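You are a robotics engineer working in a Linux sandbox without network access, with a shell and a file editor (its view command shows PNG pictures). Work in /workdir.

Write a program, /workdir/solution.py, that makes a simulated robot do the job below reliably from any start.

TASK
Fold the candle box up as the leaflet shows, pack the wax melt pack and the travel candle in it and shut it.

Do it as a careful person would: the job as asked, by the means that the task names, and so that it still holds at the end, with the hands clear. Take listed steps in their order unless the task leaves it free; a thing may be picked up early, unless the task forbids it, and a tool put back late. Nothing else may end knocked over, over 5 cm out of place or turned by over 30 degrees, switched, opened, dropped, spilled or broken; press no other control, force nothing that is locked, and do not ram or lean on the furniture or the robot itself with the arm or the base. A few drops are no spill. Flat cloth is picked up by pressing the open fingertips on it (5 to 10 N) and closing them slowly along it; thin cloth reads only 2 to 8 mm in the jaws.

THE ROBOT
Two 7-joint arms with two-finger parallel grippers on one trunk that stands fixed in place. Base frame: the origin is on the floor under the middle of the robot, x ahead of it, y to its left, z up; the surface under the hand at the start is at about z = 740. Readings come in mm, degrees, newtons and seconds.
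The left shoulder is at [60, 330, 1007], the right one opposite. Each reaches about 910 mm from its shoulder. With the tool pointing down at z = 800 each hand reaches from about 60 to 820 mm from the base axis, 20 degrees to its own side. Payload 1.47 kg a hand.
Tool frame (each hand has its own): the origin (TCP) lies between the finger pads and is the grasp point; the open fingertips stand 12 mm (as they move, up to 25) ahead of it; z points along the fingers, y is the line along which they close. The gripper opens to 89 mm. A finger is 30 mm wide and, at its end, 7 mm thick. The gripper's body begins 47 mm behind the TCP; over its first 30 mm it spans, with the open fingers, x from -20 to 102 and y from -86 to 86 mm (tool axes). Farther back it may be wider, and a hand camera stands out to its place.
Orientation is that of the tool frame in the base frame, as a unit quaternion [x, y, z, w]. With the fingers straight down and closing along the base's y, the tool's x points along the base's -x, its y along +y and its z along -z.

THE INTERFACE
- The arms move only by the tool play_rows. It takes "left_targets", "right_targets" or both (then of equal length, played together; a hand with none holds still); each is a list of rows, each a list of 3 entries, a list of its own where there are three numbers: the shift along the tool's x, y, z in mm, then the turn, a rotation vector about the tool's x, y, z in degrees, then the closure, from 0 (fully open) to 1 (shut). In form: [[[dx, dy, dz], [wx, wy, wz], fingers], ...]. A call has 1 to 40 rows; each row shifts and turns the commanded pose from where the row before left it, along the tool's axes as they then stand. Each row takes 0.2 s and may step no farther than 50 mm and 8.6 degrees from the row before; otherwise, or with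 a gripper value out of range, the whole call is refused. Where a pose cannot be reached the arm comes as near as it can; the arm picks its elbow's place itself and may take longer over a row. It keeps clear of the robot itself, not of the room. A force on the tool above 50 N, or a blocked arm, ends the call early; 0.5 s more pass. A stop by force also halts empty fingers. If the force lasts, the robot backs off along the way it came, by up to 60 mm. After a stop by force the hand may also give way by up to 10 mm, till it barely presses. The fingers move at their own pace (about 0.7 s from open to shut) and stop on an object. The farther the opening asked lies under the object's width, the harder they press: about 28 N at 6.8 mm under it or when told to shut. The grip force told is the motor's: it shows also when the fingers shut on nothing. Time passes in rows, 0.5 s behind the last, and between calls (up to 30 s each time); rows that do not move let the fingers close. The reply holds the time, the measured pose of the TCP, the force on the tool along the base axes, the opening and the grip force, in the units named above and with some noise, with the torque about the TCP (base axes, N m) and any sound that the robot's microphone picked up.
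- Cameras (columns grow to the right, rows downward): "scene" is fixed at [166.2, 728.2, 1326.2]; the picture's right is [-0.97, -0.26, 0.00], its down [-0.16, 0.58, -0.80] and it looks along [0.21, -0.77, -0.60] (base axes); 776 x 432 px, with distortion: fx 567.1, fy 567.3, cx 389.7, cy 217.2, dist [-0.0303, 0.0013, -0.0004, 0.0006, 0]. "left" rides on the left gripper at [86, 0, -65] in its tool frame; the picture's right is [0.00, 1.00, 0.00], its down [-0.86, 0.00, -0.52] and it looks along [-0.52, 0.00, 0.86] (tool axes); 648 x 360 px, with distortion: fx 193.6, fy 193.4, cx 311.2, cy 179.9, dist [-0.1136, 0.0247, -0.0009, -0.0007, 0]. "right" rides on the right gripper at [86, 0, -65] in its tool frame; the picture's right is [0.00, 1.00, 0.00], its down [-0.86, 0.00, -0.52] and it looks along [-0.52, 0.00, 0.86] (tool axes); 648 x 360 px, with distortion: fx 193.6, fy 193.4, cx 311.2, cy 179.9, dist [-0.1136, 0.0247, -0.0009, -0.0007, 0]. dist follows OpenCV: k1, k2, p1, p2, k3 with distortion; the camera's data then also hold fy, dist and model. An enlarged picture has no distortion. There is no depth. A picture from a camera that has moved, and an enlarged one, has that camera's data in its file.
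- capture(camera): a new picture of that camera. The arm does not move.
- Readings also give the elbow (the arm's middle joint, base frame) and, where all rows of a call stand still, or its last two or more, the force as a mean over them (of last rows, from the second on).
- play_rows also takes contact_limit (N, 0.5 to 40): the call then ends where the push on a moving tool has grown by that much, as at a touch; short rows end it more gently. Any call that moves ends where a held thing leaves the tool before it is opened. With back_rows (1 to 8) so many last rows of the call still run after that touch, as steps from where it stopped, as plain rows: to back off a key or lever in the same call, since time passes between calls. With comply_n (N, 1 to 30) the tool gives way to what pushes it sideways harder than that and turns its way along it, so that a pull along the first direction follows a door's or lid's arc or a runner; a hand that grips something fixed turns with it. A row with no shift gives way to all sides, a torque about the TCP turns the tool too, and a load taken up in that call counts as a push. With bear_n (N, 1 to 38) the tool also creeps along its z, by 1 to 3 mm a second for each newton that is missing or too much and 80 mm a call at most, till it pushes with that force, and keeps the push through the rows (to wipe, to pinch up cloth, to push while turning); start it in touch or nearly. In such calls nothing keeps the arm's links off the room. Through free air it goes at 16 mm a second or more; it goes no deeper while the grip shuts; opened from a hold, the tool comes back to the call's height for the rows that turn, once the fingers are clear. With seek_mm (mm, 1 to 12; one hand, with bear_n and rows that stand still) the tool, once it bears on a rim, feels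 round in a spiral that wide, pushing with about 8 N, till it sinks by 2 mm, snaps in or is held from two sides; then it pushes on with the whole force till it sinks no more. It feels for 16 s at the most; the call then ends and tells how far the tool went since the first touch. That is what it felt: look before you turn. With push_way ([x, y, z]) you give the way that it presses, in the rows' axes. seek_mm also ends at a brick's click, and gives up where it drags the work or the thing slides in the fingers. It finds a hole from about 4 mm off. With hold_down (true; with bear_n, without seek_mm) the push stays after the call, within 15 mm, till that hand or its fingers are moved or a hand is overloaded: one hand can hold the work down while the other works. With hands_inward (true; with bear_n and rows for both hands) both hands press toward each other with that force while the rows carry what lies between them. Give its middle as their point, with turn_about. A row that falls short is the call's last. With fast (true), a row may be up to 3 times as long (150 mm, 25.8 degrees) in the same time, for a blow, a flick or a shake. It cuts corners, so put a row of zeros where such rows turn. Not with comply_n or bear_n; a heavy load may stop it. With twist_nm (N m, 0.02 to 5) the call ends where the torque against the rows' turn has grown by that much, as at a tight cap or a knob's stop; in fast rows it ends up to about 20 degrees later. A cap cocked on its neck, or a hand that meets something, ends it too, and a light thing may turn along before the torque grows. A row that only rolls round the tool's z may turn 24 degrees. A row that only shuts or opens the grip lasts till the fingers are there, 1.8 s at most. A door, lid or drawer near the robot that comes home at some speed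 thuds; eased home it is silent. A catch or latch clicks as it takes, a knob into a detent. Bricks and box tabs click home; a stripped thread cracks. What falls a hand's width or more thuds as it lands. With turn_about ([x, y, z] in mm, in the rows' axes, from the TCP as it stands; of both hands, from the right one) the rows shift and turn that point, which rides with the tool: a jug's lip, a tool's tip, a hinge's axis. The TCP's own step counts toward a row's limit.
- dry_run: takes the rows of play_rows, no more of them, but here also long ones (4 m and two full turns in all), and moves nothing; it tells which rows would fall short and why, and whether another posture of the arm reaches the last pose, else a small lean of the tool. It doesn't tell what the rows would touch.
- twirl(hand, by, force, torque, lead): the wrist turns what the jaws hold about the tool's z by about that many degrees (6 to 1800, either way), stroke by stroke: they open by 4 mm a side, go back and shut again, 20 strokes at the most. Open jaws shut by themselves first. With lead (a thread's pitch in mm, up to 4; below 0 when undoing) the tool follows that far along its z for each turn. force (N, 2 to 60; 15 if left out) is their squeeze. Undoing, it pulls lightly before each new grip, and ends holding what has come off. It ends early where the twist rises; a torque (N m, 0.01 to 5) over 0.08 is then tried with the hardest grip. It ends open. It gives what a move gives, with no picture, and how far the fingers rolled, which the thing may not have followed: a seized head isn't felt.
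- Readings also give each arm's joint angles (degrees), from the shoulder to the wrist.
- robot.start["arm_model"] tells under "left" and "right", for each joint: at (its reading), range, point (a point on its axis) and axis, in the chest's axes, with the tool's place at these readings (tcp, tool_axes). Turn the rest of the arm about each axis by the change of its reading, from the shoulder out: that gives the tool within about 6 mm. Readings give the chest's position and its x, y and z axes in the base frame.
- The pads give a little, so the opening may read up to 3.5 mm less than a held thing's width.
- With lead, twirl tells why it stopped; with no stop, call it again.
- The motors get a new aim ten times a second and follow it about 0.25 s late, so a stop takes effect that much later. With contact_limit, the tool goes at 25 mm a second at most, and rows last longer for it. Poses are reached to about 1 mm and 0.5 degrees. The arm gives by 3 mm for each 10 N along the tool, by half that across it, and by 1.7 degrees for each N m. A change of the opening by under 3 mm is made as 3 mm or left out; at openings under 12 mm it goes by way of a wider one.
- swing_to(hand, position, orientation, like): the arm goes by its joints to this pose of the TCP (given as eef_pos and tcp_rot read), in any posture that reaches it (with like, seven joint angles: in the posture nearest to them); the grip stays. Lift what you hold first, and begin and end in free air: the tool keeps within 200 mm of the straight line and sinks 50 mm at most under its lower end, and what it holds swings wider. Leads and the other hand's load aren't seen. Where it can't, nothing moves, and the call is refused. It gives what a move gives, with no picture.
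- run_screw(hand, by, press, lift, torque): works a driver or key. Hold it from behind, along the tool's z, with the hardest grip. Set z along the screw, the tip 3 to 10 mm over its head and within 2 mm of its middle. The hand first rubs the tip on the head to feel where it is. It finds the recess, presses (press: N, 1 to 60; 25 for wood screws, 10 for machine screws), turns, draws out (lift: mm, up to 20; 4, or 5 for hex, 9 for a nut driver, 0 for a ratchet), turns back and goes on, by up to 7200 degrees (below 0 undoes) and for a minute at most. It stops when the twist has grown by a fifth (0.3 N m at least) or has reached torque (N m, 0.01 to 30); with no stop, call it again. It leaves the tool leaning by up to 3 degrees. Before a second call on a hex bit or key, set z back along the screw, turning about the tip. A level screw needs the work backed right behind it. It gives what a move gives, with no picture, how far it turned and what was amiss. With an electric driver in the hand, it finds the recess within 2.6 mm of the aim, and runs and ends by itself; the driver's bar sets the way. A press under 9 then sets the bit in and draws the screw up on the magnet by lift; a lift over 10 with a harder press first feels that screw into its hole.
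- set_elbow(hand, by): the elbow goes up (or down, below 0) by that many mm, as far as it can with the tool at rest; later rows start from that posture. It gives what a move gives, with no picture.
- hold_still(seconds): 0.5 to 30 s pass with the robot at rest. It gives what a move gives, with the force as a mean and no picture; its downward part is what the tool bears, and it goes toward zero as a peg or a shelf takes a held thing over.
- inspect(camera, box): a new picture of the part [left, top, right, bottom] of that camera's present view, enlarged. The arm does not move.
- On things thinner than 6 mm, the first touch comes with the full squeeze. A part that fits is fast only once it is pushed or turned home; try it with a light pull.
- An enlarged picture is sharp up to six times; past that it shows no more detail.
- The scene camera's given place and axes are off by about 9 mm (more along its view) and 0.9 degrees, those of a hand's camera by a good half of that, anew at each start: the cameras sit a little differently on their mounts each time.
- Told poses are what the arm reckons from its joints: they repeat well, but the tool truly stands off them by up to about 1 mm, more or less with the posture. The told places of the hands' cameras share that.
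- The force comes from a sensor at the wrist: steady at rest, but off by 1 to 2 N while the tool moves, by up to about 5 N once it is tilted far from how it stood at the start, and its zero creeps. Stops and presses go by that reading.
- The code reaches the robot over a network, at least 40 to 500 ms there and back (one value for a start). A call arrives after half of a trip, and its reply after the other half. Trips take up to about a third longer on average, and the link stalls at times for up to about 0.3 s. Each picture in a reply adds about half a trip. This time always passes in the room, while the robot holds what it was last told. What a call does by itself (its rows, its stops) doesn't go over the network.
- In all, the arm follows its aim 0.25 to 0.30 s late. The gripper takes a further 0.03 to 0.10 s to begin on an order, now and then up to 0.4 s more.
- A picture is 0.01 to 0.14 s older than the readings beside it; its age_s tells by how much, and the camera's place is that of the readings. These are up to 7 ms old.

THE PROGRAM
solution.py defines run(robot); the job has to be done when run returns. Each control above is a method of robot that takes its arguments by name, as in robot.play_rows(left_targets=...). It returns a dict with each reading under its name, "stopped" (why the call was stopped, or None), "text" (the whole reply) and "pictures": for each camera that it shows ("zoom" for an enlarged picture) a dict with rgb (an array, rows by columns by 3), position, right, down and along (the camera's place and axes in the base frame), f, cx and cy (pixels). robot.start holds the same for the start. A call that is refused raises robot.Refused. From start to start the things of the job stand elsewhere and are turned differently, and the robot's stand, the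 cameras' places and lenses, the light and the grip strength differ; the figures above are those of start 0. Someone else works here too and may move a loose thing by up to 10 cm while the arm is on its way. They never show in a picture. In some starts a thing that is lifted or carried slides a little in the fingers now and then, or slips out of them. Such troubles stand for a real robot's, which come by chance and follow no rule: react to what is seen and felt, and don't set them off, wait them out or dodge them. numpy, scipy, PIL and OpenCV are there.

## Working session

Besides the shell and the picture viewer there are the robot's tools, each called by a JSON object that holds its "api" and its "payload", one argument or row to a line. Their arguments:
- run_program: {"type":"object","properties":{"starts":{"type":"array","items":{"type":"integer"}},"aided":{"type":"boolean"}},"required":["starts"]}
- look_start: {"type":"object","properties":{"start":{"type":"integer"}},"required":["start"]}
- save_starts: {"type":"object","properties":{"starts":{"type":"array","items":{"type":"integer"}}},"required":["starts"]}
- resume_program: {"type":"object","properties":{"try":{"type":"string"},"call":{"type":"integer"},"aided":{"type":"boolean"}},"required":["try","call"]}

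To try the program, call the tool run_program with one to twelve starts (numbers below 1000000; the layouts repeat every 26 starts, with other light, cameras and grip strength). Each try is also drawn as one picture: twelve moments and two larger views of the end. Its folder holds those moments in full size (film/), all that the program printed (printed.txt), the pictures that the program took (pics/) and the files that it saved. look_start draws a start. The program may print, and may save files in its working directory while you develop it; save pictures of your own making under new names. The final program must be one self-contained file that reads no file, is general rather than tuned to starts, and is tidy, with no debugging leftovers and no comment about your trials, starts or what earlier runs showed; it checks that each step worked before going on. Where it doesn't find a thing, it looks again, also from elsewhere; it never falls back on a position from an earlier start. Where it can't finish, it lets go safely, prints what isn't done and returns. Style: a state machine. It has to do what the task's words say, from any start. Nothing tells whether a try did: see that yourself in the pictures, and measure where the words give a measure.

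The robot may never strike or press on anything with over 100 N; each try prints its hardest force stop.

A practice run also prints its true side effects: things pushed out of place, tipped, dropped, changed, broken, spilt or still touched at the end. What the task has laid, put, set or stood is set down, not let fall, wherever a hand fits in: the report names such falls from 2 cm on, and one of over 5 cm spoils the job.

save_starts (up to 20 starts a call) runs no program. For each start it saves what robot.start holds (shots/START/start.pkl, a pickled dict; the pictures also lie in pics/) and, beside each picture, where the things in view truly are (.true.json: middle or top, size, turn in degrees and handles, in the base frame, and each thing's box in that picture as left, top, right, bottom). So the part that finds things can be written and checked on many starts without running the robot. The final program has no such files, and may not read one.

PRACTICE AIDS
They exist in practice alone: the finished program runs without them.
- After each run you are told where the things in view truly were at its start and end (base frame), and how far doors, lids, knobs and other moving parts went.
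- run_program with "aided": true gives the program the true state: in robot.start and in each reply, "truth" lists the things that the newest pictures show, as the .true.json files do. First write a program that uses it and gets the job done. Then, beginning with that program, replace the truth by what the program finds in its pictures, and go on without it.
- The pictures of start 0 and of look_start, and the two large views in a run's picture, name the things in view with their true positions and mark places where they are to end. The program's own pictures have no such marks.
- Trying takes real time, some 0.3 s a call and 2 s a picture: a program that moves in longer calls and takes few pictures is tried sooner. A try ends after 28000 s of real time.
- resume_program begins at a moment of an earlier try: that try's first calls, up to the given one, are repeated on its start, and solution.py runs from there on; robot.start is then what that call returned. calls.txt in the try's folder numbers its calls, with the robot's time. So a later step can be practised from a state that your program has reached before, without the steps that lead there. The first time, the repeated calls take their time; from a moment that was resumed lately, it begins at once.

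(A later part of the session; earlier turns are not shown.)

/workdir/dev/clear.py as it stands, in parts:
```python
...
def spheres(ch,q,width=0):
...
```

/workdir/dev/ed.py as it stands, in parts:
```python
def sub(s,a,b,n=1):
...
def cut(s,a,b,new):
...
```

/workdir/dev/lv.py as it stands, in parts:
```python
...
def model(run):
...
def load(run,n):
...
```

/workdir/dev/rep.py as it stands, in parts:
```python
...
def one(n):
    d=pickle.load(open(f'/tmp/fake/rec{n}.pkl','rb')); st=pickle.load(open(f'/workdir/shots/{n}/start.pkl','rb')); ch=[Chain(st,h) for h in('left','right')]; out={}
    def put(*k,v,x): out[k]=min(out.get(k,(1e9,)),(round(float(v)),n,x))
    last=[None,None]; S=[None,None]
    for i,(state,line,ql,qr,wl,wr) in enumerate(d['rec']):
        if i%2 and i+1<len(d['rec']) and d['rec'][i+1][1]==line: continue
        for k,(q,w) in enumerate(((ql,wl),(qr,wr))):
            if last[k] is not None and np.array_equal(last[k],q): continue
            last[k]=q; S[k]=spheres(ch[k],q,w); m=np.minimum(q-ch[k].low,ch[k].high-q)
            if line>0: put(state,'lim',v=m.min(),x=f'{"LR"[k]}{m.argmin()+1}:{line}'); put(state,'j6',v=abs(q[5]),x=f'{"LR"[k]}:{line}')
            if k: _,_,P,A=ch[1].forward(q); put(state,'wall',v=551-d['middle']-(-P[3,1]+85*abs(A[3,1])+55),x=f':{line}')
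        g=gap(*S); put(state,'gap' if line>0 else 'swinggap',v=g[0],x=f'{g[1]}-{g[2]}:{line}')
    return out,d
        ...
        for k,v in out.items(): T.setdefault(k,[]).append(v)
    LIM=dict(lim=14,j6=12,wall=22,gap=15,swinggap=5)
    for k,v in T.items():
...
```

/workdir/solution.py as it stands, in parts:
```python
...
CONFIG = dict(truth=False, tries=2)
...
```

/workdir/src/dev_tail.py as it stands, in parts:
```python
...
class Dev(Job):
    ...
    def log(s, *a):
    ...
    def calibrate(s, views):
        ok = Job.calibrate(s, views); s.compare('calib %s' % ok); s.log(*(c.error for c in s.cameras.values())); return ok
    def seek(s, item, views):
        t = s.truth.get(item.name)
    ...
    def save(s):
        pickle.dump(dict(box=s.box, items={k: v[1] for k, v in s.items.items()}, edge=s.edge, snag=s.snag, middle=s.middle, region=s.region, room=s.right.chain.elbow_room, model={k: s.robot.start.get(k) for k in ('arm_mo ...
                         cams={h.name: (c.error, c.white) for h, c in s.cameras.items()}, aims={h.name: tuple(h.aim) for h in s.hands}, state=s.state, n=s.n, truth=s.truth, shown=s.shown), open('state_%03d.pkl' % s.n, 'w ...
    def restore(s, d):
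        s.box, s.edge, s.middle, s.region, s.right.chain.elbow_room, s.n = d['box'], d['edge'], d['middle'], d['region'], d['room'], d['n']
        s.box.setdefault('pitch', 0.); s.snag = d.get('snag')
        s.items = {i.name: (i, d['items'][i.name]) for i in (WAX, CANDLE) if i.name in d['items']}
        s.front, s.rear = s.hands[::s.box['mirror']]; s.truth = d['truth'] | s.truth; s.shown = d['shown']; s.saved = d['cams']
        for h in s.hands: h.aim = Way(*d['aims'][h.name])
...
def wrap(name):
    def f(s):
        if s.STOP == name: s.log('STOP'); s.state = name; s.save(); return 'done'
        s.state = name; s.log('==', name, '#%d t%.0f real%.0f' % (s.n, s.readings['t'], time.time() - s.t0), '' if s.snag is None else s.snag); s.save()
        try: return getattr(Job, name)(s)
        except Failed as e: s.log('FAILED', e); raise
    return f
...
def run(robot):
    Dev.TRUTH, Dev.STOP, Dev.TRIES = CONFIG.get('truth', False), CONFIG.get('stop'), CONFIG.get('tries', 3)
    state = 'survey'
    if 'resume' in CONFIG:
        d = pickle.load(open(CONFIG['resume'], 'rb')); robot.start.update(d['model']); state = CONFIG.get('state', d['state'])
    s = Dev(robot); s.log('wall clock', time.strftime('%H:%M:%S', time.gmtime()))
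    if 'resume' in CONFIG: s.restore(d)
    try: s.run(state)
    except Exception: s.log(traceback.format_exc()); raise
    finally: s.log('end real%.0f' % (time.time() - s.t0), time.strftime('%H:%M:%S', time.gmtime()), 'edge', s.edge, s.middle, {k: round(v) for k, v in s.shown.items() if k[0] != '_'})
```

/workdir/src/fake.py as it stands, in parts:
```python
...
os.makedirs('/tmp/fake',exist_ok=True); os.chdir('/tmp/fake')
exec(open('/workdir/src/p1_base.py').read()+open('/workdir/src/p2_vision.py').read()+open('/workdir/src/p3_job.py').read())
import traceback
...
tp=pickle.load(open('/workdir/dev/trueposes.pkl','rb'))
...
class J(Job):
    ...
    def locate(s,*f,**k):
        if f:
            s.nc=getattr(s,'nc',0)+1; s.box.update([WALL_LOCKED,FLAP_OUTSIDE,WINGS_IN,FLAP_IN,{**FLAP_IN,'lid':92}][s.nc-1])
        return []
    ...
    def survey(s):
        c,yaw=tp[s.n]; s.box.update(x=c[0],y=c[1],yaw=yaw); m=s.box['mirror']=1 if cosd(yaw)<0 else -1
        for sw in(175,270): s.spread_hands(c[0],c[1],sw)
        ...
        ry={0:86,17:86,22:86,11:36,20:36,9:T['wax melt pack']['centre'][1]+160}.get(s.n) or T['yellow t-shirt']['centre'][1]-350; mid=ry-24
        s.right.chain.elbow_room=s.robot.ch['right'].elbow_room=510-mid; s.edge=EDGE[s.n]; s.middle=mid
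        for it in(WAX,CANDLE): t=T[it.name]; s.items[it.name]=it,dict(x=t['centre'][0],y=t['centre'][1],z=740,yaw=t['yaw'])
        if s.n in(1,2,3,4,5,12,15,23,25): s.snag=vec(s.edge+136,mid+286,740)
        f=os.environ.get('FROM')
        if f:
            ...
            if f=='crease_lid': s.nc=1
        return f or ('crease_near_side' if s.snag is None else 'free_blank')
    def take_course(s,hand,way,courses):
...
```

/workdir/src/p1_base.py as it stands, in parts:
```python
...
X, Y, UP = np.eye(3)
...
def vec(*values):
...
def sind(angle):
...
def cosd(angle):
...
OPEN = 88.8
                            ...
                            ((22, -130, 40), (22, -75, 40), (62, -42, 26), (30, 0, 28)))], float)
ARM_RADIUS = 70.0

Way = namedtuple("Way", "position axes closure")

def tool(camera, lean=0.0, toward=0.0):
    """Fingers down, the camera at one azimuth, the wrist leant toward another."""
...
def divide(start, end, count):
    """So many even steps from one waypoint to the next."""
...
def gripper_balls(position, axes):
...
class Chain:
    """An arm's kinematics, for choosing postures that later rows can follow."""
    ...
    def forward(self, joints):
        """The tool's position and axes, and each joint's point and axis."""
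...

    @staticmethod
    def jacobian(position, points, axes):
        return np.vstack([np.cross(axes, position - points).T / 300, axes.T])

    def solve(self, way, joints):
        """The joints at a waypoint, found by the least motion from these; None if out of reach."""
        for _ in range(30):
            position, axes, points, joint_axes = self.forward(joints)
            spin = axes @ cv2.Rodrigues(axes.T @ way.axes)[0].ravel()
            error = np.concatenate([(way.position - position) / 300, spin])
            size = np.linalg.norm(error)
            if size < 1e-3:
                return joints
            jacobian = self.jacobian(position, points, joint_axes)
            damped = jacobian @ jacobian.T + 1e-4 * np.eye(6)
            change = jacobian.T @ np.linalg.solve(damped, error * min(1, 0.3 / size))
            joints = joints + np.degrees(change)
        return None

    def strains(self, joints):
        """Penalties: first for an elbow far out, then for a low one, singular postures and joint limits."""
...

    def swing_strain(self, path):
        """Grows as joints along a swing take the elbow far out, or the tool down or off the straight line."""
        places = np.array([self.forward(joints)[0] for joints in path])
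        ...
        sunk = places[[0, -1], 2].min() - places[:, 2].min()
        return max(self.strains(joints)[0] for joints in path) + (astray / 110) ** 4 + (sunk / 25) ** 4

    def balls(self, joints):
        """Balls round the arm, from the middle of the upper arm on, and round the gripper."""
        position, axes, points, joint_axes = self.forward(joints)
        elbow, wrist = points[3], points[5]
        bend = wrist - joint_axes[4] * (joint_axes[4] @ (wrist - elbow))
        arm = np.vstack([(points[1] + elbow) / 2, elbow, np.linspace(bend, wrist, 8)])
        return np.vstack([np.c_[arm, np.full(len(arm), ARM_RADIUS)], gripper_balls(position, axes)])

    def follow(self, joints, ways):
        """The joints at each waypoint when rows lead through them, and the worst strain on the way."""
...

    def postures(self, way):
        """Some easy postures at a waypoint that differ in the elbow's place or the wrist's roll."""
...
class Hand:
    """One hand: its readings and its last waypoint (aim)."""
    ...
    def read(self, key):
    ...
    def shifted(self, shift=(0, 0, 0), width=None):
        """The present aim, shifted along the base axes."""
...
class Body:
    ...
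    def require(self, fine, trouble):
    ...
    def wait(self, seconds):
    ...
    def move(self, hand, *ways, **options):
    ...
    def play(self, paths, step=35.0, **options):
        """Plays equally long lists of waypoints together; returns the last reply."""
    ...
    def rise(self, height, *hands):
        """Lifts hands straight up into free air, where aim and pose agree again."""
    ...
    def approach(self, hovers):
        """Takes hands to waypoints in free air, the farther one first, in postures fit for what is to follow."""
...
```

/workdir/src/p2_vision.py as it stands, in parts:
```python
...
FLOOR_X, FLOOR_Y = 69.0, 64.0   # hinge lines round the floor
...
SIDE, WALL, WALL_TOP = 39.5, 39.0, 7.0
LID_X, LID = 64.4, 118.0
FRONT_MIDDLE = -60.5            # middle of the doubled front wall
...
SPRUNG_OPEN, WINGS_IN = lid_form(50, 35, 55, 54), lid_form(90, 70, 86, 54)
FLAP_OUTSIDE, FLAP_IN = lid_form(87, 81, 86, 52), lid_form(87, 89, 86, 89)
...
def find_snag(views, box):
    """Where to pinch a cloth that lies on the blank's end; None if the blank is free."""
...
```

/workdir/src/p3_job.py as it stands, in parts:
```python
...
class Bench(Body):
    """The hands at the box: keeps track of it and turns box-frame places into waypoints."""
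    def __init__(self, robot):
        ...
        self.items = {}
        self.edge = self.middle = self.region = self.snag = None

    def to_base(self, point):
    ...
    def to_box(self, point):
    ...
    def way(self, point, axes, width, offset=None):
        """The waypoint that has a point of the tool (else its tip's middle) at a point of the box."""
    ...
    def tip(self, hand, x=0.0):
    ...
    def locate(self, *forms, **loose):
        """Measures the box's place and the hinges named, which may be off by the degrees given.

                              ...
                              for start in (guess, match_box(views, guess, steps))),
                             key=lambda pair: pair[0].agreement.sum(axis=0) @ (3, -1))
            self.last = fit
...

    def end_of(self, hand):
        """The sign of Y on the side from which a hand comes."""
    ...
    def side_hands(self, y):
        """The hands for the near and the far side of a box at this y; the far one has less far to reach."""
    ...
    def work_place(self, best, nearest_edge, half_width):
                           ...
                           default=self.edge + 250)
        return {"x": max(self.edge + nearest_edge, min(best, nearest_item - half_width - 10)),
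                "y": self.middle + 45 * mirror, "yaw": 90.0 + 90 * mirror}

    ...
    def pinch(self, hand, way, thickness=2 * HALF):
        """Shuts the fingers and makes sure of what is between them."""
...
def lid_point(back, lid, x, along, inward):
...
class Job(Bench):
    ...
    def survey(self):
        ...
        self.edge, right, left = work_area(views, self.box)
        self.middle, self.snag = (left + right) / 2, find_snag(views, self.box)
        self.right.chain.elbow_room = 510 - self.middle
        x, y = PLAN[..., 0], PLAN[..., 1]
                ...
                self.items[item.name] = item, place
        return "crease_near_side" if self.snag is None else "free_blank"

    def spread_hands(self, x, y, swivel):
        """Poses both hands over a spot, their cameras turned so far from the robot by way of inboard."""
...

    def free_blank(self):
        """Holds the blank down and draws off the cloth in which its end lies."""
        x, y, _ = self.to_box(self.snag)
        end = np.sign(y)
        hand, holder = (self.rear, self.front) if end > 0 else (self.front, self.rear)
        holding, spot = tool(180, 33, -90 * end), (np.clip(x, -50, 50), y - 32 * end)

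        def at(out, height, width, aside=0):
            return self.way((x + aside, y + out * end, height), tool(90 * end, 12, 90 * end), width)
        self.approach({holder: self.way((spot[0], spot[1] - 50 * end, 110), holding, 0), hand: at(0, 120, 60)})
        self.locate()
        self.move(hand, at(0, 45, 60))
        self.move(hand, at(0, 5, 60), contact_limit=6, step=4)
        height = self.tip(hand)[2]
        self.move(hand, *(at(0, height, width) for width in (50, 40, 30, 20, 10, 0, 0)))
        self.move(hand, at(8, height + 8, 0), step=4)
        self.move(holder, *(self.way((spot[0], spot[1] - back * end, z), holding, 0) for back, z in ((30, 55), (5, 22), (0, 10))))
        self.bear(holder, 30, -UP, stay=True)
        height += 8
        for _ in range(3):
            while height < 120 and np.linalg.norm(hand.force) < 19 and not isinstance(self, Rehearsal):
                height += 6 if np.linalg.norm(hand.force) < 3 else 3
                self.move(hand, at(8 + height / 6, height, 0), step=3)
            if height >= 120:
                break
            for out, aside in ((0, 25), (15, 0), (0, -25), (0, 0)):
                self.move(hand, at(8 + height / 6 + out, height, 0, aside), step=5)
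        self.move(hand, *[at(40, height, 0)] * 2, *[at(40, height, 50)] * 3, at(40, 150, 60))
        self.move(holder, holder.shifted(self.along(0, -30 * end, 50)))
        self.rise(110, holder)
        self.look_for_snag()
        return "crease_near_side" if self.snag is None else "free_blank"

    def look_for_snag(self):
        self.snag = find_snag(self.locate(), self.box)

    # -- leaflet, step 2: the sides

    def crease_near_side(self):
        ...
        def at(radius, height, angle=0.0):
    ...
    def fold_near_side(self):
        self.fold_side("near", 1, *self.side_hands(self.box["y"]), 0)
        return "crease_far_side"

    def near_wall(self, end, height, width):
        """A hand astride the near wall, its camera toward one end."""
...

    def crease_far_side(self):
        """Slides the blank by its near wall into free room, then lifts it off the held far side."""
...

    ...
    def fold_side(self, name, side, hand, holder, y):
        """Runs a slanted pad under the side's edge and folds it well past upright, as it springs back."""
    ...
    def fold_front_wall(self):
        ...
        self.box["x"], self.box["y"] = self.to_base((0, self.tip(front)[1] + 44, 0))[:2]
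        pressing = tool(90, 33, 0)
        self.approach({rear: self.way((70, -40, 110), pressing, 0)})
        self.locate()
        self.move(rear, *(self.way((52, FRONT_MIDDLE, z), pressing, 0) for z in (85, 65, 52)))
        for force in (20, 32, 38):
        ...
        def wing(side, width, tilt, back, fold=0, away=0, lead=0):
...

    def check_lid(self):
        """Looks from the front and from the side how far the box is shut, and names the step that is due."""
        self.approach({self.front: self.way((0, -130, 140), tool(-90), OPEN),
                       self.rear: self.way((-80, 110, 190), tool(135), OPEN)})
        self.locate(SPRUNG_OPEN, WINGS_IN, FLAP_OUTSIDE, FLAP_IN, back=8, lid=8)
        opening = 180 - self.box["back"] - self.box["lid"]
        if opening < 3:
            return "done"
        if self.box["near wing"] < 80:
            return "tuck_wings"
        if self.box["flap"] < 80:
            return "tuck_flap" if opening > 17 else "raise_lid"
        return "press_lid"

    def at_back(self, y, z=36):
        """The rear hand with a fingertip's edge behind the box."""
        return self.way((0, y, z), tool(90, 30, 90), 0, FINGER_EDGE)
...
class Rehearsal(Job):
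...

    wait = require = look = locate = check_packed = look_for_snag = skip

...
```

```bash
cd /workdir; cat > /tmp/e.py <<'EOF'
exec(open('/workdir/dev/ed.py').read())
p='/workdir/src/p1_base.py'; s=open(p).read()
s=sub(s,'''ARM_RADIUS = 70.0
''','''ARM_RADIUS = 70.0
MAST = vec(-95, 0)      # the post between the robot's arms
''')
s=cut(s,'    def strains(self, joints):','    def swing_strain','''    @staticmethod
    def skeleton(points, axes):
        """Points along the arm, from the middle of the upper arm to the wrist."""
        elbow, wrist = points[3], points[5]
        bend = wrist - axes[4] * (axes[4] @ (wrist - elbow))
        return np.vstack([(points[1] + elbow) / 2, elbow, np.linspace(bend, wrist, 8)])

    def strains(self, joints):
        """Penalties for an elbow far out, an arm near the mast, a low elbow, singular postures and joint limits."""
        position, _, points, axes = self.forward(joints)
        beyond = self.outward * points[3, 1] + 85 * abs(axes[3, 1]) + 55 - self.elbow_room
        gap = np.linalg.norm(self.skeleton(points, axes)[:, :2] - MAST, axis=1).min()
        ease = np.linalg.svd(self.jacobian(position, points, axes), compute_uv=False)[-1]
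        margin = np.delete(np.minimum(joints - self.low, self.high - joints), 3).min()
        shortfalls = (beyond, 125 - gap, 1250 - points[3, 2], 0.35 - ease, 30 - abs(joints[5]), 30 - margin)
        return ((np.maximum(0, shortfalls) / (18, 20, 60, 0.055, 9, 13)) ** (4, 4, 2, 2, 2, 4)) * (5, 5, 1, 1, 1, 2)

''')
s=sub(s,"max(self.strains(joints)[0] for joints in path)","max(self.strains(joints)[:2].sum() for joints in path)")
s=sub(s,'"""Grows as joints along a swing take the elbow far out, or the tool down or off the straight line."""','"""Grows as a swing takes the arm near things, or the tool down or off the straight line."""')
s=cut(s,'    def balls(self, joints):','    def follow','''    def balls(self, joints):
        """Balls round the arm and the gripper."""
        position, axes, points, joint_axes = self.forward(joints)
        arm = self.skeleton(points, joint_axes)
        return np.vstack([np.c_[arm, np.full(len(arm), ARM_RADIUS)], gripper_balls(position, axes)])

''')
open(p,'w').write(s)

p='/workdir/src/p3_job.py'; s=open(p).read()
s=sub(s,'''                             key=lambda pair: pair[0].agreement.sum(axis=0) @ (3, -1))''','''                             key=lambda pair: np.divide(*pair[0].agreement.sum(axis=0) + (0, 30)))''')
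s=sub(s,'''        return "crease_near_side" if self.snag is None else "free_blank"

    def spread_hands''','''        return "crease_near_side"

    def spread_hands''')
s=cut(s,'    def free_blank(self):','    # -- leaflet, step 2','')
s=sub(s,'''        return "crease_far_side"

    def near_wall''','''        return "crease_far_side" if self.snag is None else "free_blank"

    def near_wall''')
s=sub(s,'''    def crease_far_side(self):''','''    def free_blank(self):
        """Pinches the cloth in which the blank's end lies, and draws the blank out by its near wall."""
        left, right = self.hands
        end = self.end_of(left)
        x, y, _ = self.to_box(self.snag)
        wall = partial(self.near_wall, -end)

        def over_cloth(height, width):
            return self.way((x, y, height), tool(90 * end, 12, 90 * end), width)
        self.approach({left: over_cloth(120, 60), right: wall(100, 30)})
        self.locate()
        self.move(right, *(wall(height, 30) for height in (70, 45, 30, 14)))
        self.pinch(right, right.aim)
        self.move(left, over_cloth(45, 60))
        self.move(left, over_cloth(5, 60), contact_limit=6, step=4)
        height = self.tip(left)[2]
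        self.move(left, *(over_cloth(height, width) for width in (50, 40, 30, 20, 10, 0, 0)))
        self.require(left.width > 1, "the cloth is not in the fingers")
        line = (left.aim.position - right.aim.position) * (1, 1, 0)
        line /= np.linalg.norm(line)
        self.move(left, left.shifted(12 * line + 10 * UP), step=4)
        drawn = 0
        while drawn < 125 and -left.force @ line < 36:
            step = 12 if -left.force @ line < 4 else 5
            drawn += step
            self.move(right, right.shifted(-step * line), step=3)
        tension = -left.force @ line
        if tension > 3:
            self.move(right, right.shifted(40 * line), step=6)
            drawn -= 40
        self.box["x"], self.box["y"] = (self.to_base((0, 0, 0)) - drawn * line)[:2]
        self.move(left, left.shifted(15 * line + 20 * UP), step=6)
        self.play({left: [left.shifted(width=50)] * 4, right: [right.shifted(width=30)] * 4})
        self.rise(130, left, right)
        self.require(tension < 3, "the cloth did not come off the blank")
        return "crease_far_side"

    def crease_far_side(self):''')
s=cut(s,'    def check_lid(self):','    def at_back','''    def check_lid(self):
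        """Looks along the front wall and from behind how far the box is shut, and names the step that is due."""
        self.approach({self.front: self.way((35, -58, 130), tool(180), OPEN),
                       self.rear: self.way((-70, 130, 190), tool(135), OPEN)})
        self.locate(SPRUNG_OPEN, WINGS_IN, FLAP_OUTSIDE, FLAP_IN, back=8, lid=8, flap=5)
        back, lid, flap = (self.box[key] for key in ("back", "lid", "flap"))
        overhang = -FLOOR_Y - lid_point(back, lid, 0, LID + FLAP * cosd(flap), FLAP * sind(flap))[1]
        if self.box["near wing"] < 80:
            return "tuck_wings"
        if back + lid < 163:
            return "tuck_flap"
        if overhang > 4.5:
            return "raise_lid"
        return "press_lid" if back + lid < 176 else "done"

''')
s=sub(s," = check_packed = look_for_snag = skip"," = check_packed = skip")
open(p,'w').write(s)
p='/workdir/src/p2_vision.py'; s=open(p).read()
s=sub(s,"LID_X, LID = 64.4, 118.0","LID_X, LID, FLAP = 64.4, 118.0, 30.0")
open(p,'w').write(s)

p='/workdir/src/fake.py'; s=open(p).read()
s=sub(s,"return f or ('crease_near_side' if s.snag is None else 'free_blank')","return f or 'crease_near_side'")
s=sub(s,"        if s.n in(1,2,3,4,5,12,15,23,25): s.snag=vec(s.edge+136,mid+286,740)\n","        SN={2:(-35,211),25:(-69,211),4:(37,229),15:(55,-145),5:(-45,-145),3:(0,-140)}\n        if s.n in SN: s.snag=s.to_base((*SN[s.n],0))\n        elif s.n in(1,12,23): s.snag=vec(s.edge+136,mid+286,740)\n")
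s=sub(s,"{**FLAP_IN,'lid':92}]","{**FLAP_IN,'lid':92}]").replace("WINGS_IN,FLAP_IN,","WINGS_IN,{**FLAP_IN,'lid':85},")
open(p,'w').write(s)
p='/workdir/dev/rep.py'; s=open(p).read()
s=sub(s,"            if k: _,_,P,A","            put(state,'mast',v=np.linalg.norm(ch[k].balls(q)[:10,:2]-MAST,axis=1).min(),x=f'{\"LR\"[k]}:{line}')\n            if k: _,_,P,A")
s=sub(s,"LIM=dict(","LIM=dict(mast=98,")
open(p,'w').write(s)
p='/workdir/src/dev_tail.py'; s=open(p).read()
s=sub(s,"        try: return getattr(Job, name)(s)\n","""        fault = CONFIG.get('inject', {}).get(getattr(s, 'layout', None))
        if fault == 'flap_out' and name == 'tuck_flap' and not hasattr(s, 'faulted'):
            s.faulted = True; at = lambda z: s.way((0, -33, z), tool(180), 0); s.script = []
            s.move(s.front, at(130), at(95)); s.move(s.front, at(52), step=4); s.wait(5); s.rise(130, s.front); return 'check_lid'
        try: return getattr(Job, name)(s)
""")
s=sub(s,"s.log(*(c.error for c in s.cameras.values())); return ok","s.log(*(c.error for c in s.cameras.values()))\n        tp = pickle.load(open('/workdir/dev/trueposes.pkl', 'rb')); s.layout = min(range(26), key=lambda n: np.linalg.norm(np.subtract(tp[n][0][:2], (s.box['x'], s.box['y']))) + abs((tp[n][1] - s.box['yaw'] + 180) % 360 - 180)); s.log('layout', s.layout); return ok")
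open(p,'w').write(s)
EOF
python /tmp/e.py && cat dev/ed.py && time sh dev/allfake.sh
```

```text
def sub(s,a,b,n=1):
    assert s.count(a)>=1,a
    assert n!=1 or s.count(a)==1,('many',a)
    return s.replace(a,b)
def cut(s,a,b,new):
    i=s.index(a); j=s.index(b,i); return s[:i]+new+s[j:]
survey wall 5 12#4(:-811) 13#11(:-811) 17#5(:-811) 17#21(:-811) 20#20(:-811)
crease_near_side gap 5 -30#24(fore-wrist:256) -5#13(body-cam:256) -5#18(body-cam:256) 3#17(fore-wrist:256) 6#16(body-cam:256)
crease_near_side wall 2 17#20(:-256) 21#11(:-256)
fold_near_side lim 5 8#9(L4:389) 9#6(L3:392) 12#25(R4:389) 13#8(L4:389) 13#20(R4:389)
fold_near_side j6 6 0#5(R:393) 0#19(R:392) 1#6(L:397) 2#25(R:396) 3#20(R:392) 9#11(R:392)
fold_near_side mast 2 50#0(R:392) 68#7(R:392)
fold_near_side gap 1 -4#24(upper-wrist:391)
crease_far_side lim 4 8#12(R7:340) 8#20(R4:340) 11#1(R7:340) 12#8(L1:345)
crease_far_side mast 1 89#0(R:345)
crease_far_side gap 1 -49#25(wrist-fore:354)
fold_front_ears lim 4 8#0(L4:426) 11#13(L4:426) 12#7(L4:426) 13#12(L4:426)
fold_front_ears wall 1 20#18(:420)
fold_front_wall lim 16 0#0(R7:498) 3#1(R7:498) 3#12(R7:498) 3#18(R7:498) 4#7(R7:498) 4#10(R7:498)
fold_front_wall j6 5 9#18(R:478) 9#19(R:463) 10#10(R:478) 11#14(R:463) 11#22(R:463)
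fold_front_wall mast 14 77#0(R:500) 84#7(R:500) 84#13(R:500) 86#12(R:500) 87#19(R:500) 89#1(R:500)
fold_front_wall gap 1 14#22(wrist-body:505)
fold_front_wall wall 1 17#4(:-461)
check_front_wall lim 6 4#2(L7:512) 4#25(L7:512) 10#0(R7:512) 11#11(R7:512) 12#5(R7:512) 13#12(R7:512)
check_front_wall wall 1 18#0(:512)
crease_lid lim 8 7#14(R7:573) 7#22(R7:573) 10#10(R7:571) 11#1(R7:571) 11#12(R7:571) 12#7(R7:571)
crease_lid mast 6 42#0(R:588) 73#7(R:591) 76#13(R:591) 80#12(R:591) 87#1(R:591) 95#18(R:591)
crease_lid wall 4 8#0(:552) 14#19(:571) 17#17(:562) 17#24(:562)
pack_wax lim 1 13#2(R7:640)
pack_wax mast 1 79#0(R:640)
tuck_wings lim 12 7#22(L4:723) 8#0(L4:723) 8#7(L4:723) 8#12(L4:723) 8#13(L4:723) 8#14(L4:723)
tuck_wings j6 3 0#4(R:720) 4#25(R:723) 8#2(R:722)
tuck_wings mast 3 85#20(R:720) 87#5(L:720) 95#11(L:720)
free_blank lim 2 9#12(R7:330) 13#25(R4:322)
t 669.3846153846164 swings 13.038461538461538
real	5m0.923s
user	9m0.780s
sys	0m4.720s
```

```bash
cd /workdir; sed -n '/== fold_near_side/,/== crease_far_side/p' runs/061_start0/log.txt | cut -c1-150; cat > /tmp/q3.py <<'EOF'
import sys; sys.path.insert(0,'/workdir/dev')
from lv import *
for run in('061_start0','059_start0','058_start0'):
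  out=[]
  for f in sorted(glob.glob(f'/workdir/runs/{run}/look_*.pkl')):
    d=pickle.load(open(f,'rb')); r=dict(d['shots'][0]); r.update(model(run))
    g=[np.linalg.norm(Hand(h,r).chain.balls(Hand(h,r).joints)[:10,:2]-MAST,axis=1).min() for h in('left','right')]
    if min(g)<130: out.append((f[-7:-4],d['state'],np.round(g),r['right_joint angles']))
  print(run,*out,sep='\n  ')
EOF
python /tmp/q3.py; V=4 STOP=crease_far_side python src/fake.py 0 | tail -12; python - <<'EOF'
import pickle,numpy as np
tp=pickle.load(open('/workdir/dev/trueposes.pkl','rb'))
print([(n,*np.round(tp[n][0][:2]).astype(int).tolist(),round(tp[n][1])) for n in range(26)])
EOF
```

```text
== fold_near_side #30 t54 real112 
#31 t55 L1251 F 
#32 t57 L1251 K 
 loc6 0.96 [-1.3 -0.7 -0.2] near 10/11
#35 t59 L1253 F 
#36 t61 L1253 Fbear F[-2.6 1.5 -6.5]@[-32 -10 3] 
#37 t64 L1253 Fbear F[-9.2 6.2 -30 ]@[-32 -9 3] 
 loc7 0.95 [-1.3 -0.6 -0.4] 
#40 t67 L1254 K F[-8.9 5.6 -30.5]@[-32 -9 3] 
#41 t73 L1255 K F[-4.9 3.9 -30.1]@[-35 -9 3] K[-2.1 -0 -4 ]@[42 -1 31] RS=127 
#42 t83 L1256 wait F[-4.6 3.9 -29.7]@[-35 -8 3] K[-1.5 -0.6 -3.5]@[41 -1 31] 
#43 t86 L1257 K F[-4.9 3.5 -29.6]@[-35 -8 3] RS=75 box[-2 1 0 0 0] 
#44 t86 L1258 K F[-4.8 3.8 -29.9]@[-35 -8 3] box[-2 2 0 0 0] 
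#45 t88 L1259 FK 
 loc8 0.96 [-0.7 -0.4 -0.3] near 76/75
== crease_far_side #47 t88 real214 
061_start0
  ('004', 'crease_near_side', array([362.,  99.]), [-47.5, -36.5, 120.6, 131.9, 59.7, 29.1, -69.5])
  ('005', 'crease_near_side', array([359.,  99.]), [-47.5, -36.5, 120.6, 131.9, 59.7, 29.2, -69.5])
  ('006', 'fold_near_side', array([361.,  75.]), [-16.5, -46.0, 95.9, 133.5, 28.9, 36.0, -36.0])
  ('007', 'fold_near_side', array([373.,  74.]), [-16.5, -46.1, 95.9, 133.5, 29.0, 36.0, -36.0])
  ('008', 'fold_near_side', array([364., 124.]), [-28.5, -29.0, 106.0, 134.5, -2.0, 28.0, -14.4])
  ('020', 'fold_front_wall', array([328., 108.]), [-49.7, -37.3, 113.1, 135.4, 81.8, 39.0, 91.9])
  ('021', 'fold_front_wall', array([370.,  87.]), [-35.4, -37.9, 108.4, 123.1, 5.6, 36.4, 165.7])
  ('024', 'crease_lid', array([310.,  75.]), [-50.5, -53.6, 72.4, 112.1, 36.5, 92.8, 11.2])
059_start0
  ('004', 'crease_near_side', array([361.,  99.]), [-47.6, -36.5, 120.6, 131.7, 59.1, 29.5, -69.1])
  ('005', 'crease_near_side', array([359.,  99.]), [-47.6, -36.5, 120.6, 131.8, 59.2, 29.4, -69.1])
  ('006', 'fold_near_side', array([361.,  75.]), [-15.8, -46.9, 95.4, 134.2, 30.8, 35.6, -37.1])
  ('007', 'fold_near_side', array([372.,  74.]), [-15.8, -46.8, 95.4, 134.1, 30.8, 35.7, -37.1])
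  ('008', 'fold_near_side', array([364., 122.]), [-27.6, -29.8, 105.2, 134.9, 0.0, 27.4, -15.9])
  ('020', 'fold_front_wall', array([328., 106.]), [-49.7, -37.9, 112.5, 135.4, 82.5, 39.8, 91.3])
  ('021', 'fold_front_wall', array([370.,  85.]), [-35.5, -38.7, 108.1, 123.0, 7.0, 36.4, 164.2])
  ('024', 'crease_lid', array([359.,  77.]), [-50.3, -53.1, 72.6, 112.1, 36.0, 92.5, 11.7])
058_start0
  ('024', 'crease_lid', array([322.,  81.]), [-50.1, -51.9, 73.2, 111.9, 35.0, 92.0, 12.4])
    77 [ 21. -48.  35. 155.  31.  57. -64.] 
    2088 [ -8. -71.  52. 152.  56.  80. -85.] 
    42640 [-171.   54. -136.  154.   41.   64.  -73.]
389 left [362. 150. 864.] 
    13 None 
    18 [  4. -16.  -3. 135.   2.  76.  99.] 
    18 [ -6. -16.   7. 135.   4.  76.  97.] 
    18 [ 24. -17. -21. 135.  -3.  76. 104.]
389 right [208. 119. 867.] 
    966 None 
    4118 [ 16. -84.  61. 157.  46.  69. -60.]
The box is folded, packed and shut.
[(0, 325, 135, -172), (1, 428, 170, 177), (2, 404, 38, 15), (3, 426, 49, 174), (4, 485, 121, -2), (5, 420, 140, -152), (6, 455, -68, 144), (7, 319, 143, -166), (8, 436, -4, 170), (9, 362, -7, 165), (10, 365, 159, -149), (11, 427, 68, -176), (12, 351, 173, -172), (13, 384, 93, 174), (14, 449, 88, -168), (15, 452, 96, 164), (16, 500, 71, 168), (17, 496, 76, 166), (18, 400, 144, 157), (19, 326, 112, -146), (20, 422, 12, 5), (21, 457, 13, 164), (22, 498, 96, 147), (23, 359, 74, 172), (24, 554, 69, 148), (25, 381, 40, 19)]
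```

```bash
cd /workdir; cat > /tmp/g.py <<'EOF'
import sys; sys.path.insert(0,'/workdir/dev')
from lv import *
from clear import *
st=pickle.load(open('/workdir/shots/8/start.pkl','rb')); ch=[Chain(st,h) for h in('left','right')]
b=Bench.__new__(Bench); b.box=dict(x=400,y=0,yaw=180,mirror=1)
def S(k,w): q=ch[k].postures(w)[0]; s=spheres(ch[k],q,0); return s[s[:,4]>=3]
F=S(0,b.way((-35,-44,3),tool(180),0))
for sw,lean,x in[(0,33,52),(20,33,52),(30,33,52),(30,30,52),(40,33,52),(40,30,52),(50,33,52),(60,33,52),(60,28,52)]:
    print(sw,lean,x,[ '%.0f %s-%s'%gap(F,S(1,b.way((x,FRONT_MIDDLE,z),tool(90+sw,lean,sw),0))) for z in(40,65,85)])
EOF
python /tmp/g.py
```

```text
0 33 52 ['23 plug-knuckle', '24 plug-knuckle', '31 plug-knuckle']
20 33 52 ['22 plug-knuckle', '23 plug-knuckle', '30 plug-knuckle']
30 33 52 ['22 plug-knuckle', '22 plug-knuckle', '30 plug-knuckle']
30 30 52 ['19 plug-knuckle', '19 plug-knuckle', '27 plug-knuckle']
40 33 52 ['21 plug-knuckle', '22 plug-knuckle', '29 plug-knuckle']
40 30 52 ['19 plug-knuckle', '20 plug-knuckle', '27 plug-knuckle']
50 33 52 ['19 plug-body', '21 plug-knuckle', '29 plug-knuckle']
60 33 52 ['15 plug-body', '20 plug-body', '27 body-cam']
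60 28 52 ['10 plug-body', '17 body-cam', '21 body-cam']
```

```bash
cd /workdir; cat > /tmp/e.py <<'EOF'
exec(open('/workdir/dev/ed.py').read())
p='/workdir/src/p1_base.py'; s=open(p).read()
s=sub(s,"(beyond, 125 - gap,","(beyond, 115 - gap,")
s=sub(s,"(18, 20, 60, 0.055, 9, 13)) ** (4, 4, 2, 2, 2, 4)) * (5, 5, 1, 1, 1, 2)","(18, 8, 60, 0.055, 9, 13)) ** (4, 2, 2, 2, 2, 4)) * (5, 1, 1, 1, 1, 2)")
open(p,'w').write(s)
p='/workdir/src/p3_job.py'; s=open(p).read()
s=sub(s,"self.edge = self.middle = self.region","self.edge = self.cloths = self.region")
s=sub(s,'''        return {"x": max(self.edge + nearest_edge, min(best, nearest_item - half_width - 10)),
                "y": self.middle + 45 * mirror, "yaw": 90.0 + 90 * mirror}''','''        span = np.add(self.cloths, (275, -225) if mirror > 0 else (222, -302))
        return {"x": max(self.edge + nearest_edge, min(best, nearest_item - half_width - 10)),
                "y": np.clip(0, *sorted(span)), "yaw": 90.0 + 90 * mirror}''')
s=sub(s,'''        self.middle, self.snag = (left + right) / 2, find_snag(views, self.box)
        self.right.chain.elbow_room = 510 - self.middle''','''        self.cloths, self.snag = (right, left), find_snag(views, self.box)
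        self.right.chain.elbow_room = 510 - (left + right) / 2''')
s=sub(s,'''        self.fold_side("near", 1, *self.side_hands(self.box["y"]), 0)''','''        hand, holder = self.side_hands(self.box["y"])
        self.fold_side("near", 1, hand, holder, 30 * self.end_of(hand))''')
s=sub(s,"pressing = tool(90, 33, 0)","pressing = tool(130, 30, 40)")
s=sub(s,"self.way((70, -40, 110), pressing, 0)","self.way((65, -30, 110), pressing, 0)")
s=sub(s,"self.way((52, FRONT_MIDDLE, z), pressing, 0)","self.way((50, FRONT_MIDDLE - 3, z), pressing, 0)")
open(p,'w').write(s)
p='/workdir/src/fake.py'; s=open(p).read()
s=sub(s,"s.middle=mid\n","s.middle=mid; s.cloths=(mid-262,mid+262)\n")
open(p,'w').write(s)
p='/workdir/src/dev_tail.py'; s=open(p).read()
s=sub(s,"middle=s.middle,","cloths=s.cloths,")
s=sub(s,"s.box, s.edge, s.middle, s.region, s.right.chain.elbow_room, s.n = d['box'], d['edge'], d['middle'],","s.box, s.edge, s.cloths, s.region, s.right.chain.elbow_room, s.n = d['box'], d['edge'], d.get('cloths') or (d['middle'] - 262, d['middle'] + 262),")
s=sub(s,"s.edge, s.middle, {","s.edge, s.cloths, {")
open(p,'w').write(s)
p='/workdir/dev/rep.py'; s=open(p).read(); s=sub(s,"mast=98","mast=88"); open(p,'w').write(s)
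EOF
python /tmp/e.py && time sh dev/allfake.sh
```

```text
survey wall 5 12#4(:-811) 13#11(:-811) 17#5(:-811) 17#21(:-811) 20#20(:-811)
crease_near_side mast 1 87#3(R:259)
crease_near_side gap 5 -30#24(fore-wrist:257) -5#13(body-cam:257) -5#18(body-cam:257) 3#17(fore-wrist:257) 6#16(body-cam:257)
crease_near_side wall 2 17#20(:-257) 21#11(:-257)
fold_near_side lim 2 6#20(R4:391) 13#8(L4:391)
fold_near_side j6 6 0#20(R:394) 2#5(R:398) 2#19(R:399) 4#25(R:395) 7#11(R:395) 11#7(R:395)
fold_near_side mast 3 68#0(R:394) 72#6(L:394) 86#7(R:395)
fold_near_side gap 1 2#24(upper-wrist:393)
crease_far_side lim 4 5#20(R4:342) 8#12(R7:342) 10#8(L1:347) 11#1(R7:342)
crease_far_side gap 2 -46#25(wrist-fore:356) 12#24(fore-wrist:356)
fold_front_ears lim 1 12#0(L4:428)
fold_front_ears wall 2 18#4(:422) 21#11(:422)
fold_front_wall lim 10 -7#0(R7:502) 3#7(R7:502) 3#13(R7:502) 4#12(R7:502) 6#1(R7:502) 6#3(R4:500)
fold_front_wall j6 26 0#9(R:507) 0#11(R:502) 0#16(R:502) 0#20(L:502) 1#3(R:507) 1#5(R:507)
fold_front_wall gap 6 12#2(body-wrist:507) 12#17(wrist-body:507) 13#13(wrist-body:507) 13#22(wrist-body:507) 14#7(wrist-body:507) 14#12(wrist-body:507)
fold_front_wall wall 2 19#4(:463) 21#11(:-500)
check_front_wall j6 1 10#6(R:514)
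check_front_wall gap 26 4#1(plug-knuckle:514) 4#6(plug-knuckle:514) 4#16(plug-knuckle:514) 5#2(knuckle-plug:514) 5#9(plug-knuckle:514) 5#11(plug-knuckle:514)
crease_lid lim 14 1#17(R7:573) 1#24(R7:573) 2#14(R7:575) 2#22(R7:575) 7#1(R7:573) 7#12(R7:573)
crease_lid j6 3 11#3(L:562) 11#6(L:562) 11#8(L:562)
crease_lid mast 6 36#0(R:593) 71#13(R:593) 75#12(R:593) 76#7(R:593) 81#19(R:590) 82#1(R:593)
crease_lid wall 4 18#0(:-574) 20#17(:-574) 20#24(:-574) 21#16(:573)
pack_wax lim 1 13#2(R7:642)
pack_wax mast 1 77#0(R:642)
pack_candle gap 1 13#20(wrist-plug:654)
tuck_wings lim 2 13#14(L4:718) 13#22(L4:718)
tuck_wings j6 1 10#3(L:725)
tuck_wings mast 19 74#4(R:722) 74#23(L:722) 78#16(L:722) 78#19(L:722) 79#15(L:722) 79#21(L:722)
tuck_wings wall 2 20#17(:-708) 20#24(:-708)
free_blank lim 2 9#12(R7:332) 13#25(R4:324)
free_blank j6 1 10#5(R:308)
free_blank mast 1 83#23(R:310)
t 656.1153846153854 swings 11.346153846153847
real	4m49.766s
user	9m1.516s
sys	0m4.050s
```

```bash
cd /workdir; for l in 257 342 356 500 502 507 514 573 575 593 722; do echo "$l: $(sed -n ${l}p src/p3_job.py | cut -c1-150)"; done; cat > /tmp/tr.py <<'EOF'
import sys,pickle,numpy as np
np.set_printoptions(precision=0,suppress=True,linewidth=200)
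n,lo,hi=map(int,sys.argv[1:4]); d=pickle.load(open(f'/tmp/fake/rec{n}.pkl','rb')); R=d['rec']
for i,r in enumerate(R):
    if lo<=abs(r[1])<=hi and (i+1==len(R) or R[i+1][1]!=r[1]): print(r[1],r[2],r[3])
EOF
python /tmp/tr.py 0 463 514; echo; python /tmp/tr.py 17 545 600
```

```text
257:         self.approach({holder: self.way((88, y, 110), holding, 0), hand: self.way((-85, y, 110), axes, 70)})
342:         self.approach({hand: wall(100, 30), holder: self.way((-70, 110 * end, 130), tool(90 * end, 10, 180), 0)})
356:         self.move(hand, *lifted(*range(4, 39, 2)))
500:         self.approach({rear: self.way((65, -30, 110), pressing, 0)})
502:         self.move(rear, *(self.way((50, FRONT_MIDDLE - 3, z), pressing, 0) for z in (85, 65, 52)))
507:         self.move(rear, rear.shifted(50 * UP), step=12)
514:         self.approach({self.rear: self.way((0, 130, 170), tool(90), OPEN),
573:                 self.move(rear, *(wing(side, 60, 20, rest, angle, 90) for angle in np.linspace(90, fold, 3)))
575:                 take(lambda width, away: wing(1, width, 20, rest, fold, away))
593:         self.move(rear, *(flap(0, 0, *pair) for pair in np.linspace((22, 100), (rest, 54), 9)),
722:         self.play({rear: [self.on_lid(91, 89 - opening, 0, min(44, opening + 2)) for opening in openings],
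463 [ -4. -38.  17. 152.  23.  65.  90.] [ 38.   7.   9. 128.  -2.  45.  39.]
-463 [-12. -40.  -4. 156.  28.  73. -25.] [ 38.   7.   9. 128.  -2.  45.  39.]
463 [ -5. -28.  -1. 167.  39.  51. -34.] [ 44.  -7.  16. 146.  24.  26. 131.]
465 [ -5. -28.  -1. 167.  39.  51. -34.] [ 45.  11.  19. 147.  36.   7. 118.]
466 [ -5. -28.  -1. 167.  39.  51. -34.] [ 44.  12.  19. 147.  36.   7. 118.]
474 [ -5. -28.  -1. 167.  39.  51. -34.] [ 46.   0.  15. 147.  28.  18. 126.]
476 [ -0. -13.  -2. 167.  51.  39. -47.] [ 46.   0.  15. 147.  28.  18. 126.]
477 [  5.  -7.   1. 167.  62.  34. -52.] [ 46.   0.  15. 147.  28.  18. 126.]
478 [  6.  -7.   2. 167.  64.  34. -51.] [ 45.  12.  18. 147.  36.   8. 117.]
480 [  6.  -7.   2. 167.  64.  34. -51.] [ 45.  13.  19. 147.  38.   6. 116.]
482 [  7. -10.  19. 156.  33.  32.  -3.] [ 45.  13.  19. 147.  38.   6. 116.]
483 [  5.  -1.  31. 148.   1.  33.  35.] [ 45.  13.  19. 147.  38.   6. 116.]
488 [  5.   6.  30. 147.  -6.  28.  41.] [ 45.  13.  19. 147.  38.   6. 116.]
491 [  4.   5.  29. 150.  -6.  26.  38.] [ 45.  13.  19. 147.  38.   6. 116.]
493 [  4.   6.  29. 150.  -7.  25.  39.] [ 45.  13.  19. 147.  38.   6. 116.]
494 [  4.   6.  29. 150.  -7.  25.  39.] [ 45.  13.  19. 147.  38.   6. 116.]
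495 [  2.   5.  29. 151.  -6.  25.  36.] [ 45.  13.  19. 147.  38.   6. 116.]
496 [  2.   5.  29. 151.  -6.  25.  36.] [ 48.  -1.  13. 147.  26.  20. 127.]
500 [  2.   5.  29. 151.  -6.  25.  36.] [ 48.   1.  17. 141. -53.  16. 164.]
502 [  2.   5.  29. 151.  -6.  25.  36.] [ 52.  17.  13. 131. -73.  15. 182.]
504 [  2.   5.  29. 151.  -6.  25.  36.] [ 52.  17.  13. 131. -73.  15. 182.]
507 [  2.   5.  29. 151.  -6.  25.  36.] [ 48.   9.  17. 133. -56.  18. 166.]
508 [  3.   2.  30. 150.  -2.  28.  35.] [ 48.   9.  17. 133. -56.  18. 166.]
509 [  4. -12.  30. 146.   9.  45.  27.] [ 48.   8.  18. 133. -54.  18. 164.]
514 [  6. -32.  23. 159.  15.  52.  16.] [ 36. -10.  11. 135.   2.  55. 135.]

554 [ 13.  -9.   8. 142.   2.  47.  19.] [ 18. -12.   5. 124.   1.  68. 112.]
555 [ 15.  -7.  11. 138.   2.  49.  24.] [ 18. -12.   5. 124.   1.  68. 112.]
557 [ 15.   8.  11. 143.  -3.  29.  28.] [ 18. -12.   5. 124.   1.  68. 112.]
558 [ 15.   8.  11. 143.  -3.  29.  28.] [ 18. -12.   5. 124.   1.  68. 112.]
562 [-24.  21.  30. 137.  63.  39. -51.] [ 18. -12.   5. 124.   1.  68. 112.]
564 [-24.  21.  30. 137.  63.  39. -51.] [ 18. -13.   5. 115.   1.  78. 112.]
-564 [-24.  21.  30. 137.  63.  39. -51.] [-123.  -35.  103.   94.   71.  108.  -26.]
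564 [-24.  21.  30. 137.  63.  39. -51.] [-125.  -41.  109.   91.   77.  104.  -25.]
565 [-24.  21.  30. 137.  63.  39. -51.] [-118.  -44.  112.   97.   82.   96.  -26.]
567 [ 10.  14.  14. 136.   3.  28.  21.] [-117.  -67.  107.   51.   58.  103.   15.]
569 [ -5.  13.  24. 140.  33.  25. -11.] [-110.  -52.  106.   86.   68.   93.  -10.]
577 [ -5.  13.  24. 140.  33.  25. -11.] [-92. -44. 105.  98.  54.  73. -96.]
579 [ -5.  13.  24. 140.  33.  25. -11.] [-95. -39. 100.  89.  49.  84. -87.]
573 [ -5.  13.  24. 140.  33.  25. -11.] [ -15.  -37.   44.  140.   47.   57. -174.]
574 [ -5.  13.  24. 140.  33.  25. -11.] [ -15.  -42.   36.  136.   43.   68. -173.]
-574 [ -5.  13.  24. 140.  33.  25. -11.] [  12.  -34.   18.  138.   26.   58. -160.]
574 [ -5.  13.  24. 140.  33.  25. -11.] [  13.  -28.   22.  142.   29.   47. -161.]
575 [ -5.  13.  24. 140.  33.  25. -11.] [  13.  -14.   27.  145.   30.   30. -161.]
577 [ -5.  13.  24. 140.  33.  25. -11.] [ -3.   2.  42. 124.  10.  50. -51.]
579 [ -5.  13.  24. 140.  33.  25. -11.] [ -7.  -8.  43. 117.  15.  64. -61.]
583 [ -5.  13.  24. 140.  33.  25. -11.] [-16.  -4.  40. 116.  24.  60.  14.]
584 [ -5.  13.  24. 140.  33.  25. -11.] [-14.   1.  42. 120.  22.  51.  15.]
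586 [ 15.  15.  11. 134.  -5.  32.  30.] [-17.   4.  40. 130.  24.  42.   5.]
588 [  3.  -9.   2. 136.   0.  53.   5.] [-17.   4.  40. 130.  24.  42.   5.]
590 [  3.  -9.   2. 136.   0.  53.   5.] [ 11.  29.  31. 107. -39.  76.  61.]
593 [  3.  -9.   2. 136.   0.  53.   5.] [  3.  15.  38. 102. -20.  77.  48.]
595 [  3.  -9.   2. 136.   0.  53.   5.] [  3.  13.  39.  97. -19.  82.  46.]
```

```bash
cd /workdir; cp src/p3_job.py /tmp/p3_keep.py; export OMP_NUM_THREADS=1
part() { FROM=$1 STOP=$2 python src/fake.py $3 >/dev/null & FROM=$1 STOP=$2 python src/fake.py $4 >/dev/null; wait; python dev/rep.py $3 $4 | grep -v survey | cut -c1-170; }
for v in "115, 33, 25" "310, 30, 40" "295, 32, 25"; do echo "== $v"; sed "s/pressing = tool(130, 30, 40)/pressing = tool($v)/" /tmp/p3_keep.py > src/p3_job.py; part fold_front_wall crease_lid "0 7 13 2 4" "1 17 8 11 20"; done
cp /tmp/p3_keep.py src/p3_job.py
python - <<'EOF'
exec(open('/workdir/dev/ed.py').read())
p='/workdir/src/p3_job.py'; s=open(p).read()
s=sub(s,'''                self.move(rear, *(wing(side, 60, 20, rest, angle, 90) for angle in np.linspace(90, fold, 3)))
                self.approach({rear: rear.aim})
''','''                self.approach({rear: wing(side, 60, 20, rest, 90, 90)})
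                self.move(rear, *(wing(side, 60, 20, rest, angle, 90) for angle in np.linspace(90, fold, 3)))
''')
open(p,'w').write(s)
EOF
echo == lid; part crease_lid pack_wax "0 7 13 2 4 14" "1 17 8 11 20 24"
```

```text
== 115, 33, 25
fold_front_wall lim 6 -24#0(R7:502) -19#7(R7:502) -18#13(R7:502) -15#11(R7:502) 7#4(L4:500) 7#8(R4:500)
fold_front_wall j6 10 1#4(L:502) 1#8(R:507) 2#20(L:502) 5#17(R:502) 6#0(R:480) 7#1(R:502)
fold_front_wall wall 1 -2#1(:-500)
check_front_wall lim 2 0#0(R7:514) 13#11(R7:514)
check_front_wall gap 4 12#0(body-knuckle:514) 12#8(body-knuckle:514) 12#11(body-knuckle:514) 12#17(body-knuckle:514)
t 115.85999999999997 swings 2.7
== 310, 30, 40
fold_front_wall lim 3 12#4(L4:500) 12#8(R4:500) 13#0(L4:476)
fold_front_wall j6 8 0#20(L:502) 1#11(R:502) 3#17(R:502) 6#0(R:480) 6#1(R:502) 6#2(L:502)
fold_front_wall mast 3 60#0(R:502) 70#4(L:502) 80#8(R:502)
fold_front_wall wall 5 -18#11(:-500) -9#13(:-500) -3#0(:-500) 0#7(:-500) 4#1(:-500)
check_front_wall lim 3 9#8(R4:514) 11#4(L4:514) 13#20(L4:514)
check_front_wall j6 1 11#17(R:514)
check_front_wall wall 2 19#7(:514) 20#13(:514)
t 117.85999999999994 swings 3.2
== 295, 32, 25
fold_front_wall lim 4 7#8(R4:500) 8#4(L4:500) 13#0(L4:476) 13#20(L4:500)
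fold_front_wall j6 8 2#8(R:502) 2#11(R:502) 6#0(R:480) 6#17(R:502) 9#7(R:480) 9#13(R:502)
fold_front_wall mast 3 47#0(R:502) 59#7(R:502) 61#1(R:502)
fold_front_wall wall 5 -20#11(:-500) -12#13(:-500) -5#0(:-500) -1#7(:-500) 2#1(:-500)
check_front_wall lim 4 2#8(R4:514) 5#4(L4:514) 9#20(L4:514) 10#11(R4:514)
check_front_wall j6 1 7#8(R:514)
check_front_wall mast 1 81#0(R:514)
t 119.17999999999995 swings 3.3
== lid
crease_lid lim 6 7#0(R7:575) 9#14(R7:575) 11#1(R7:575) 12#7(R7:575) 12#13(R7:575) 13#11(R7:575)
crease_lid mast 3 29#0(R:593) 80#7(R:593) 83#13(R:593)
crease_lid wall 2 19#7(:564) 20#24(:564)
t 105.83333333333333 swings 1.9166666666666667
```

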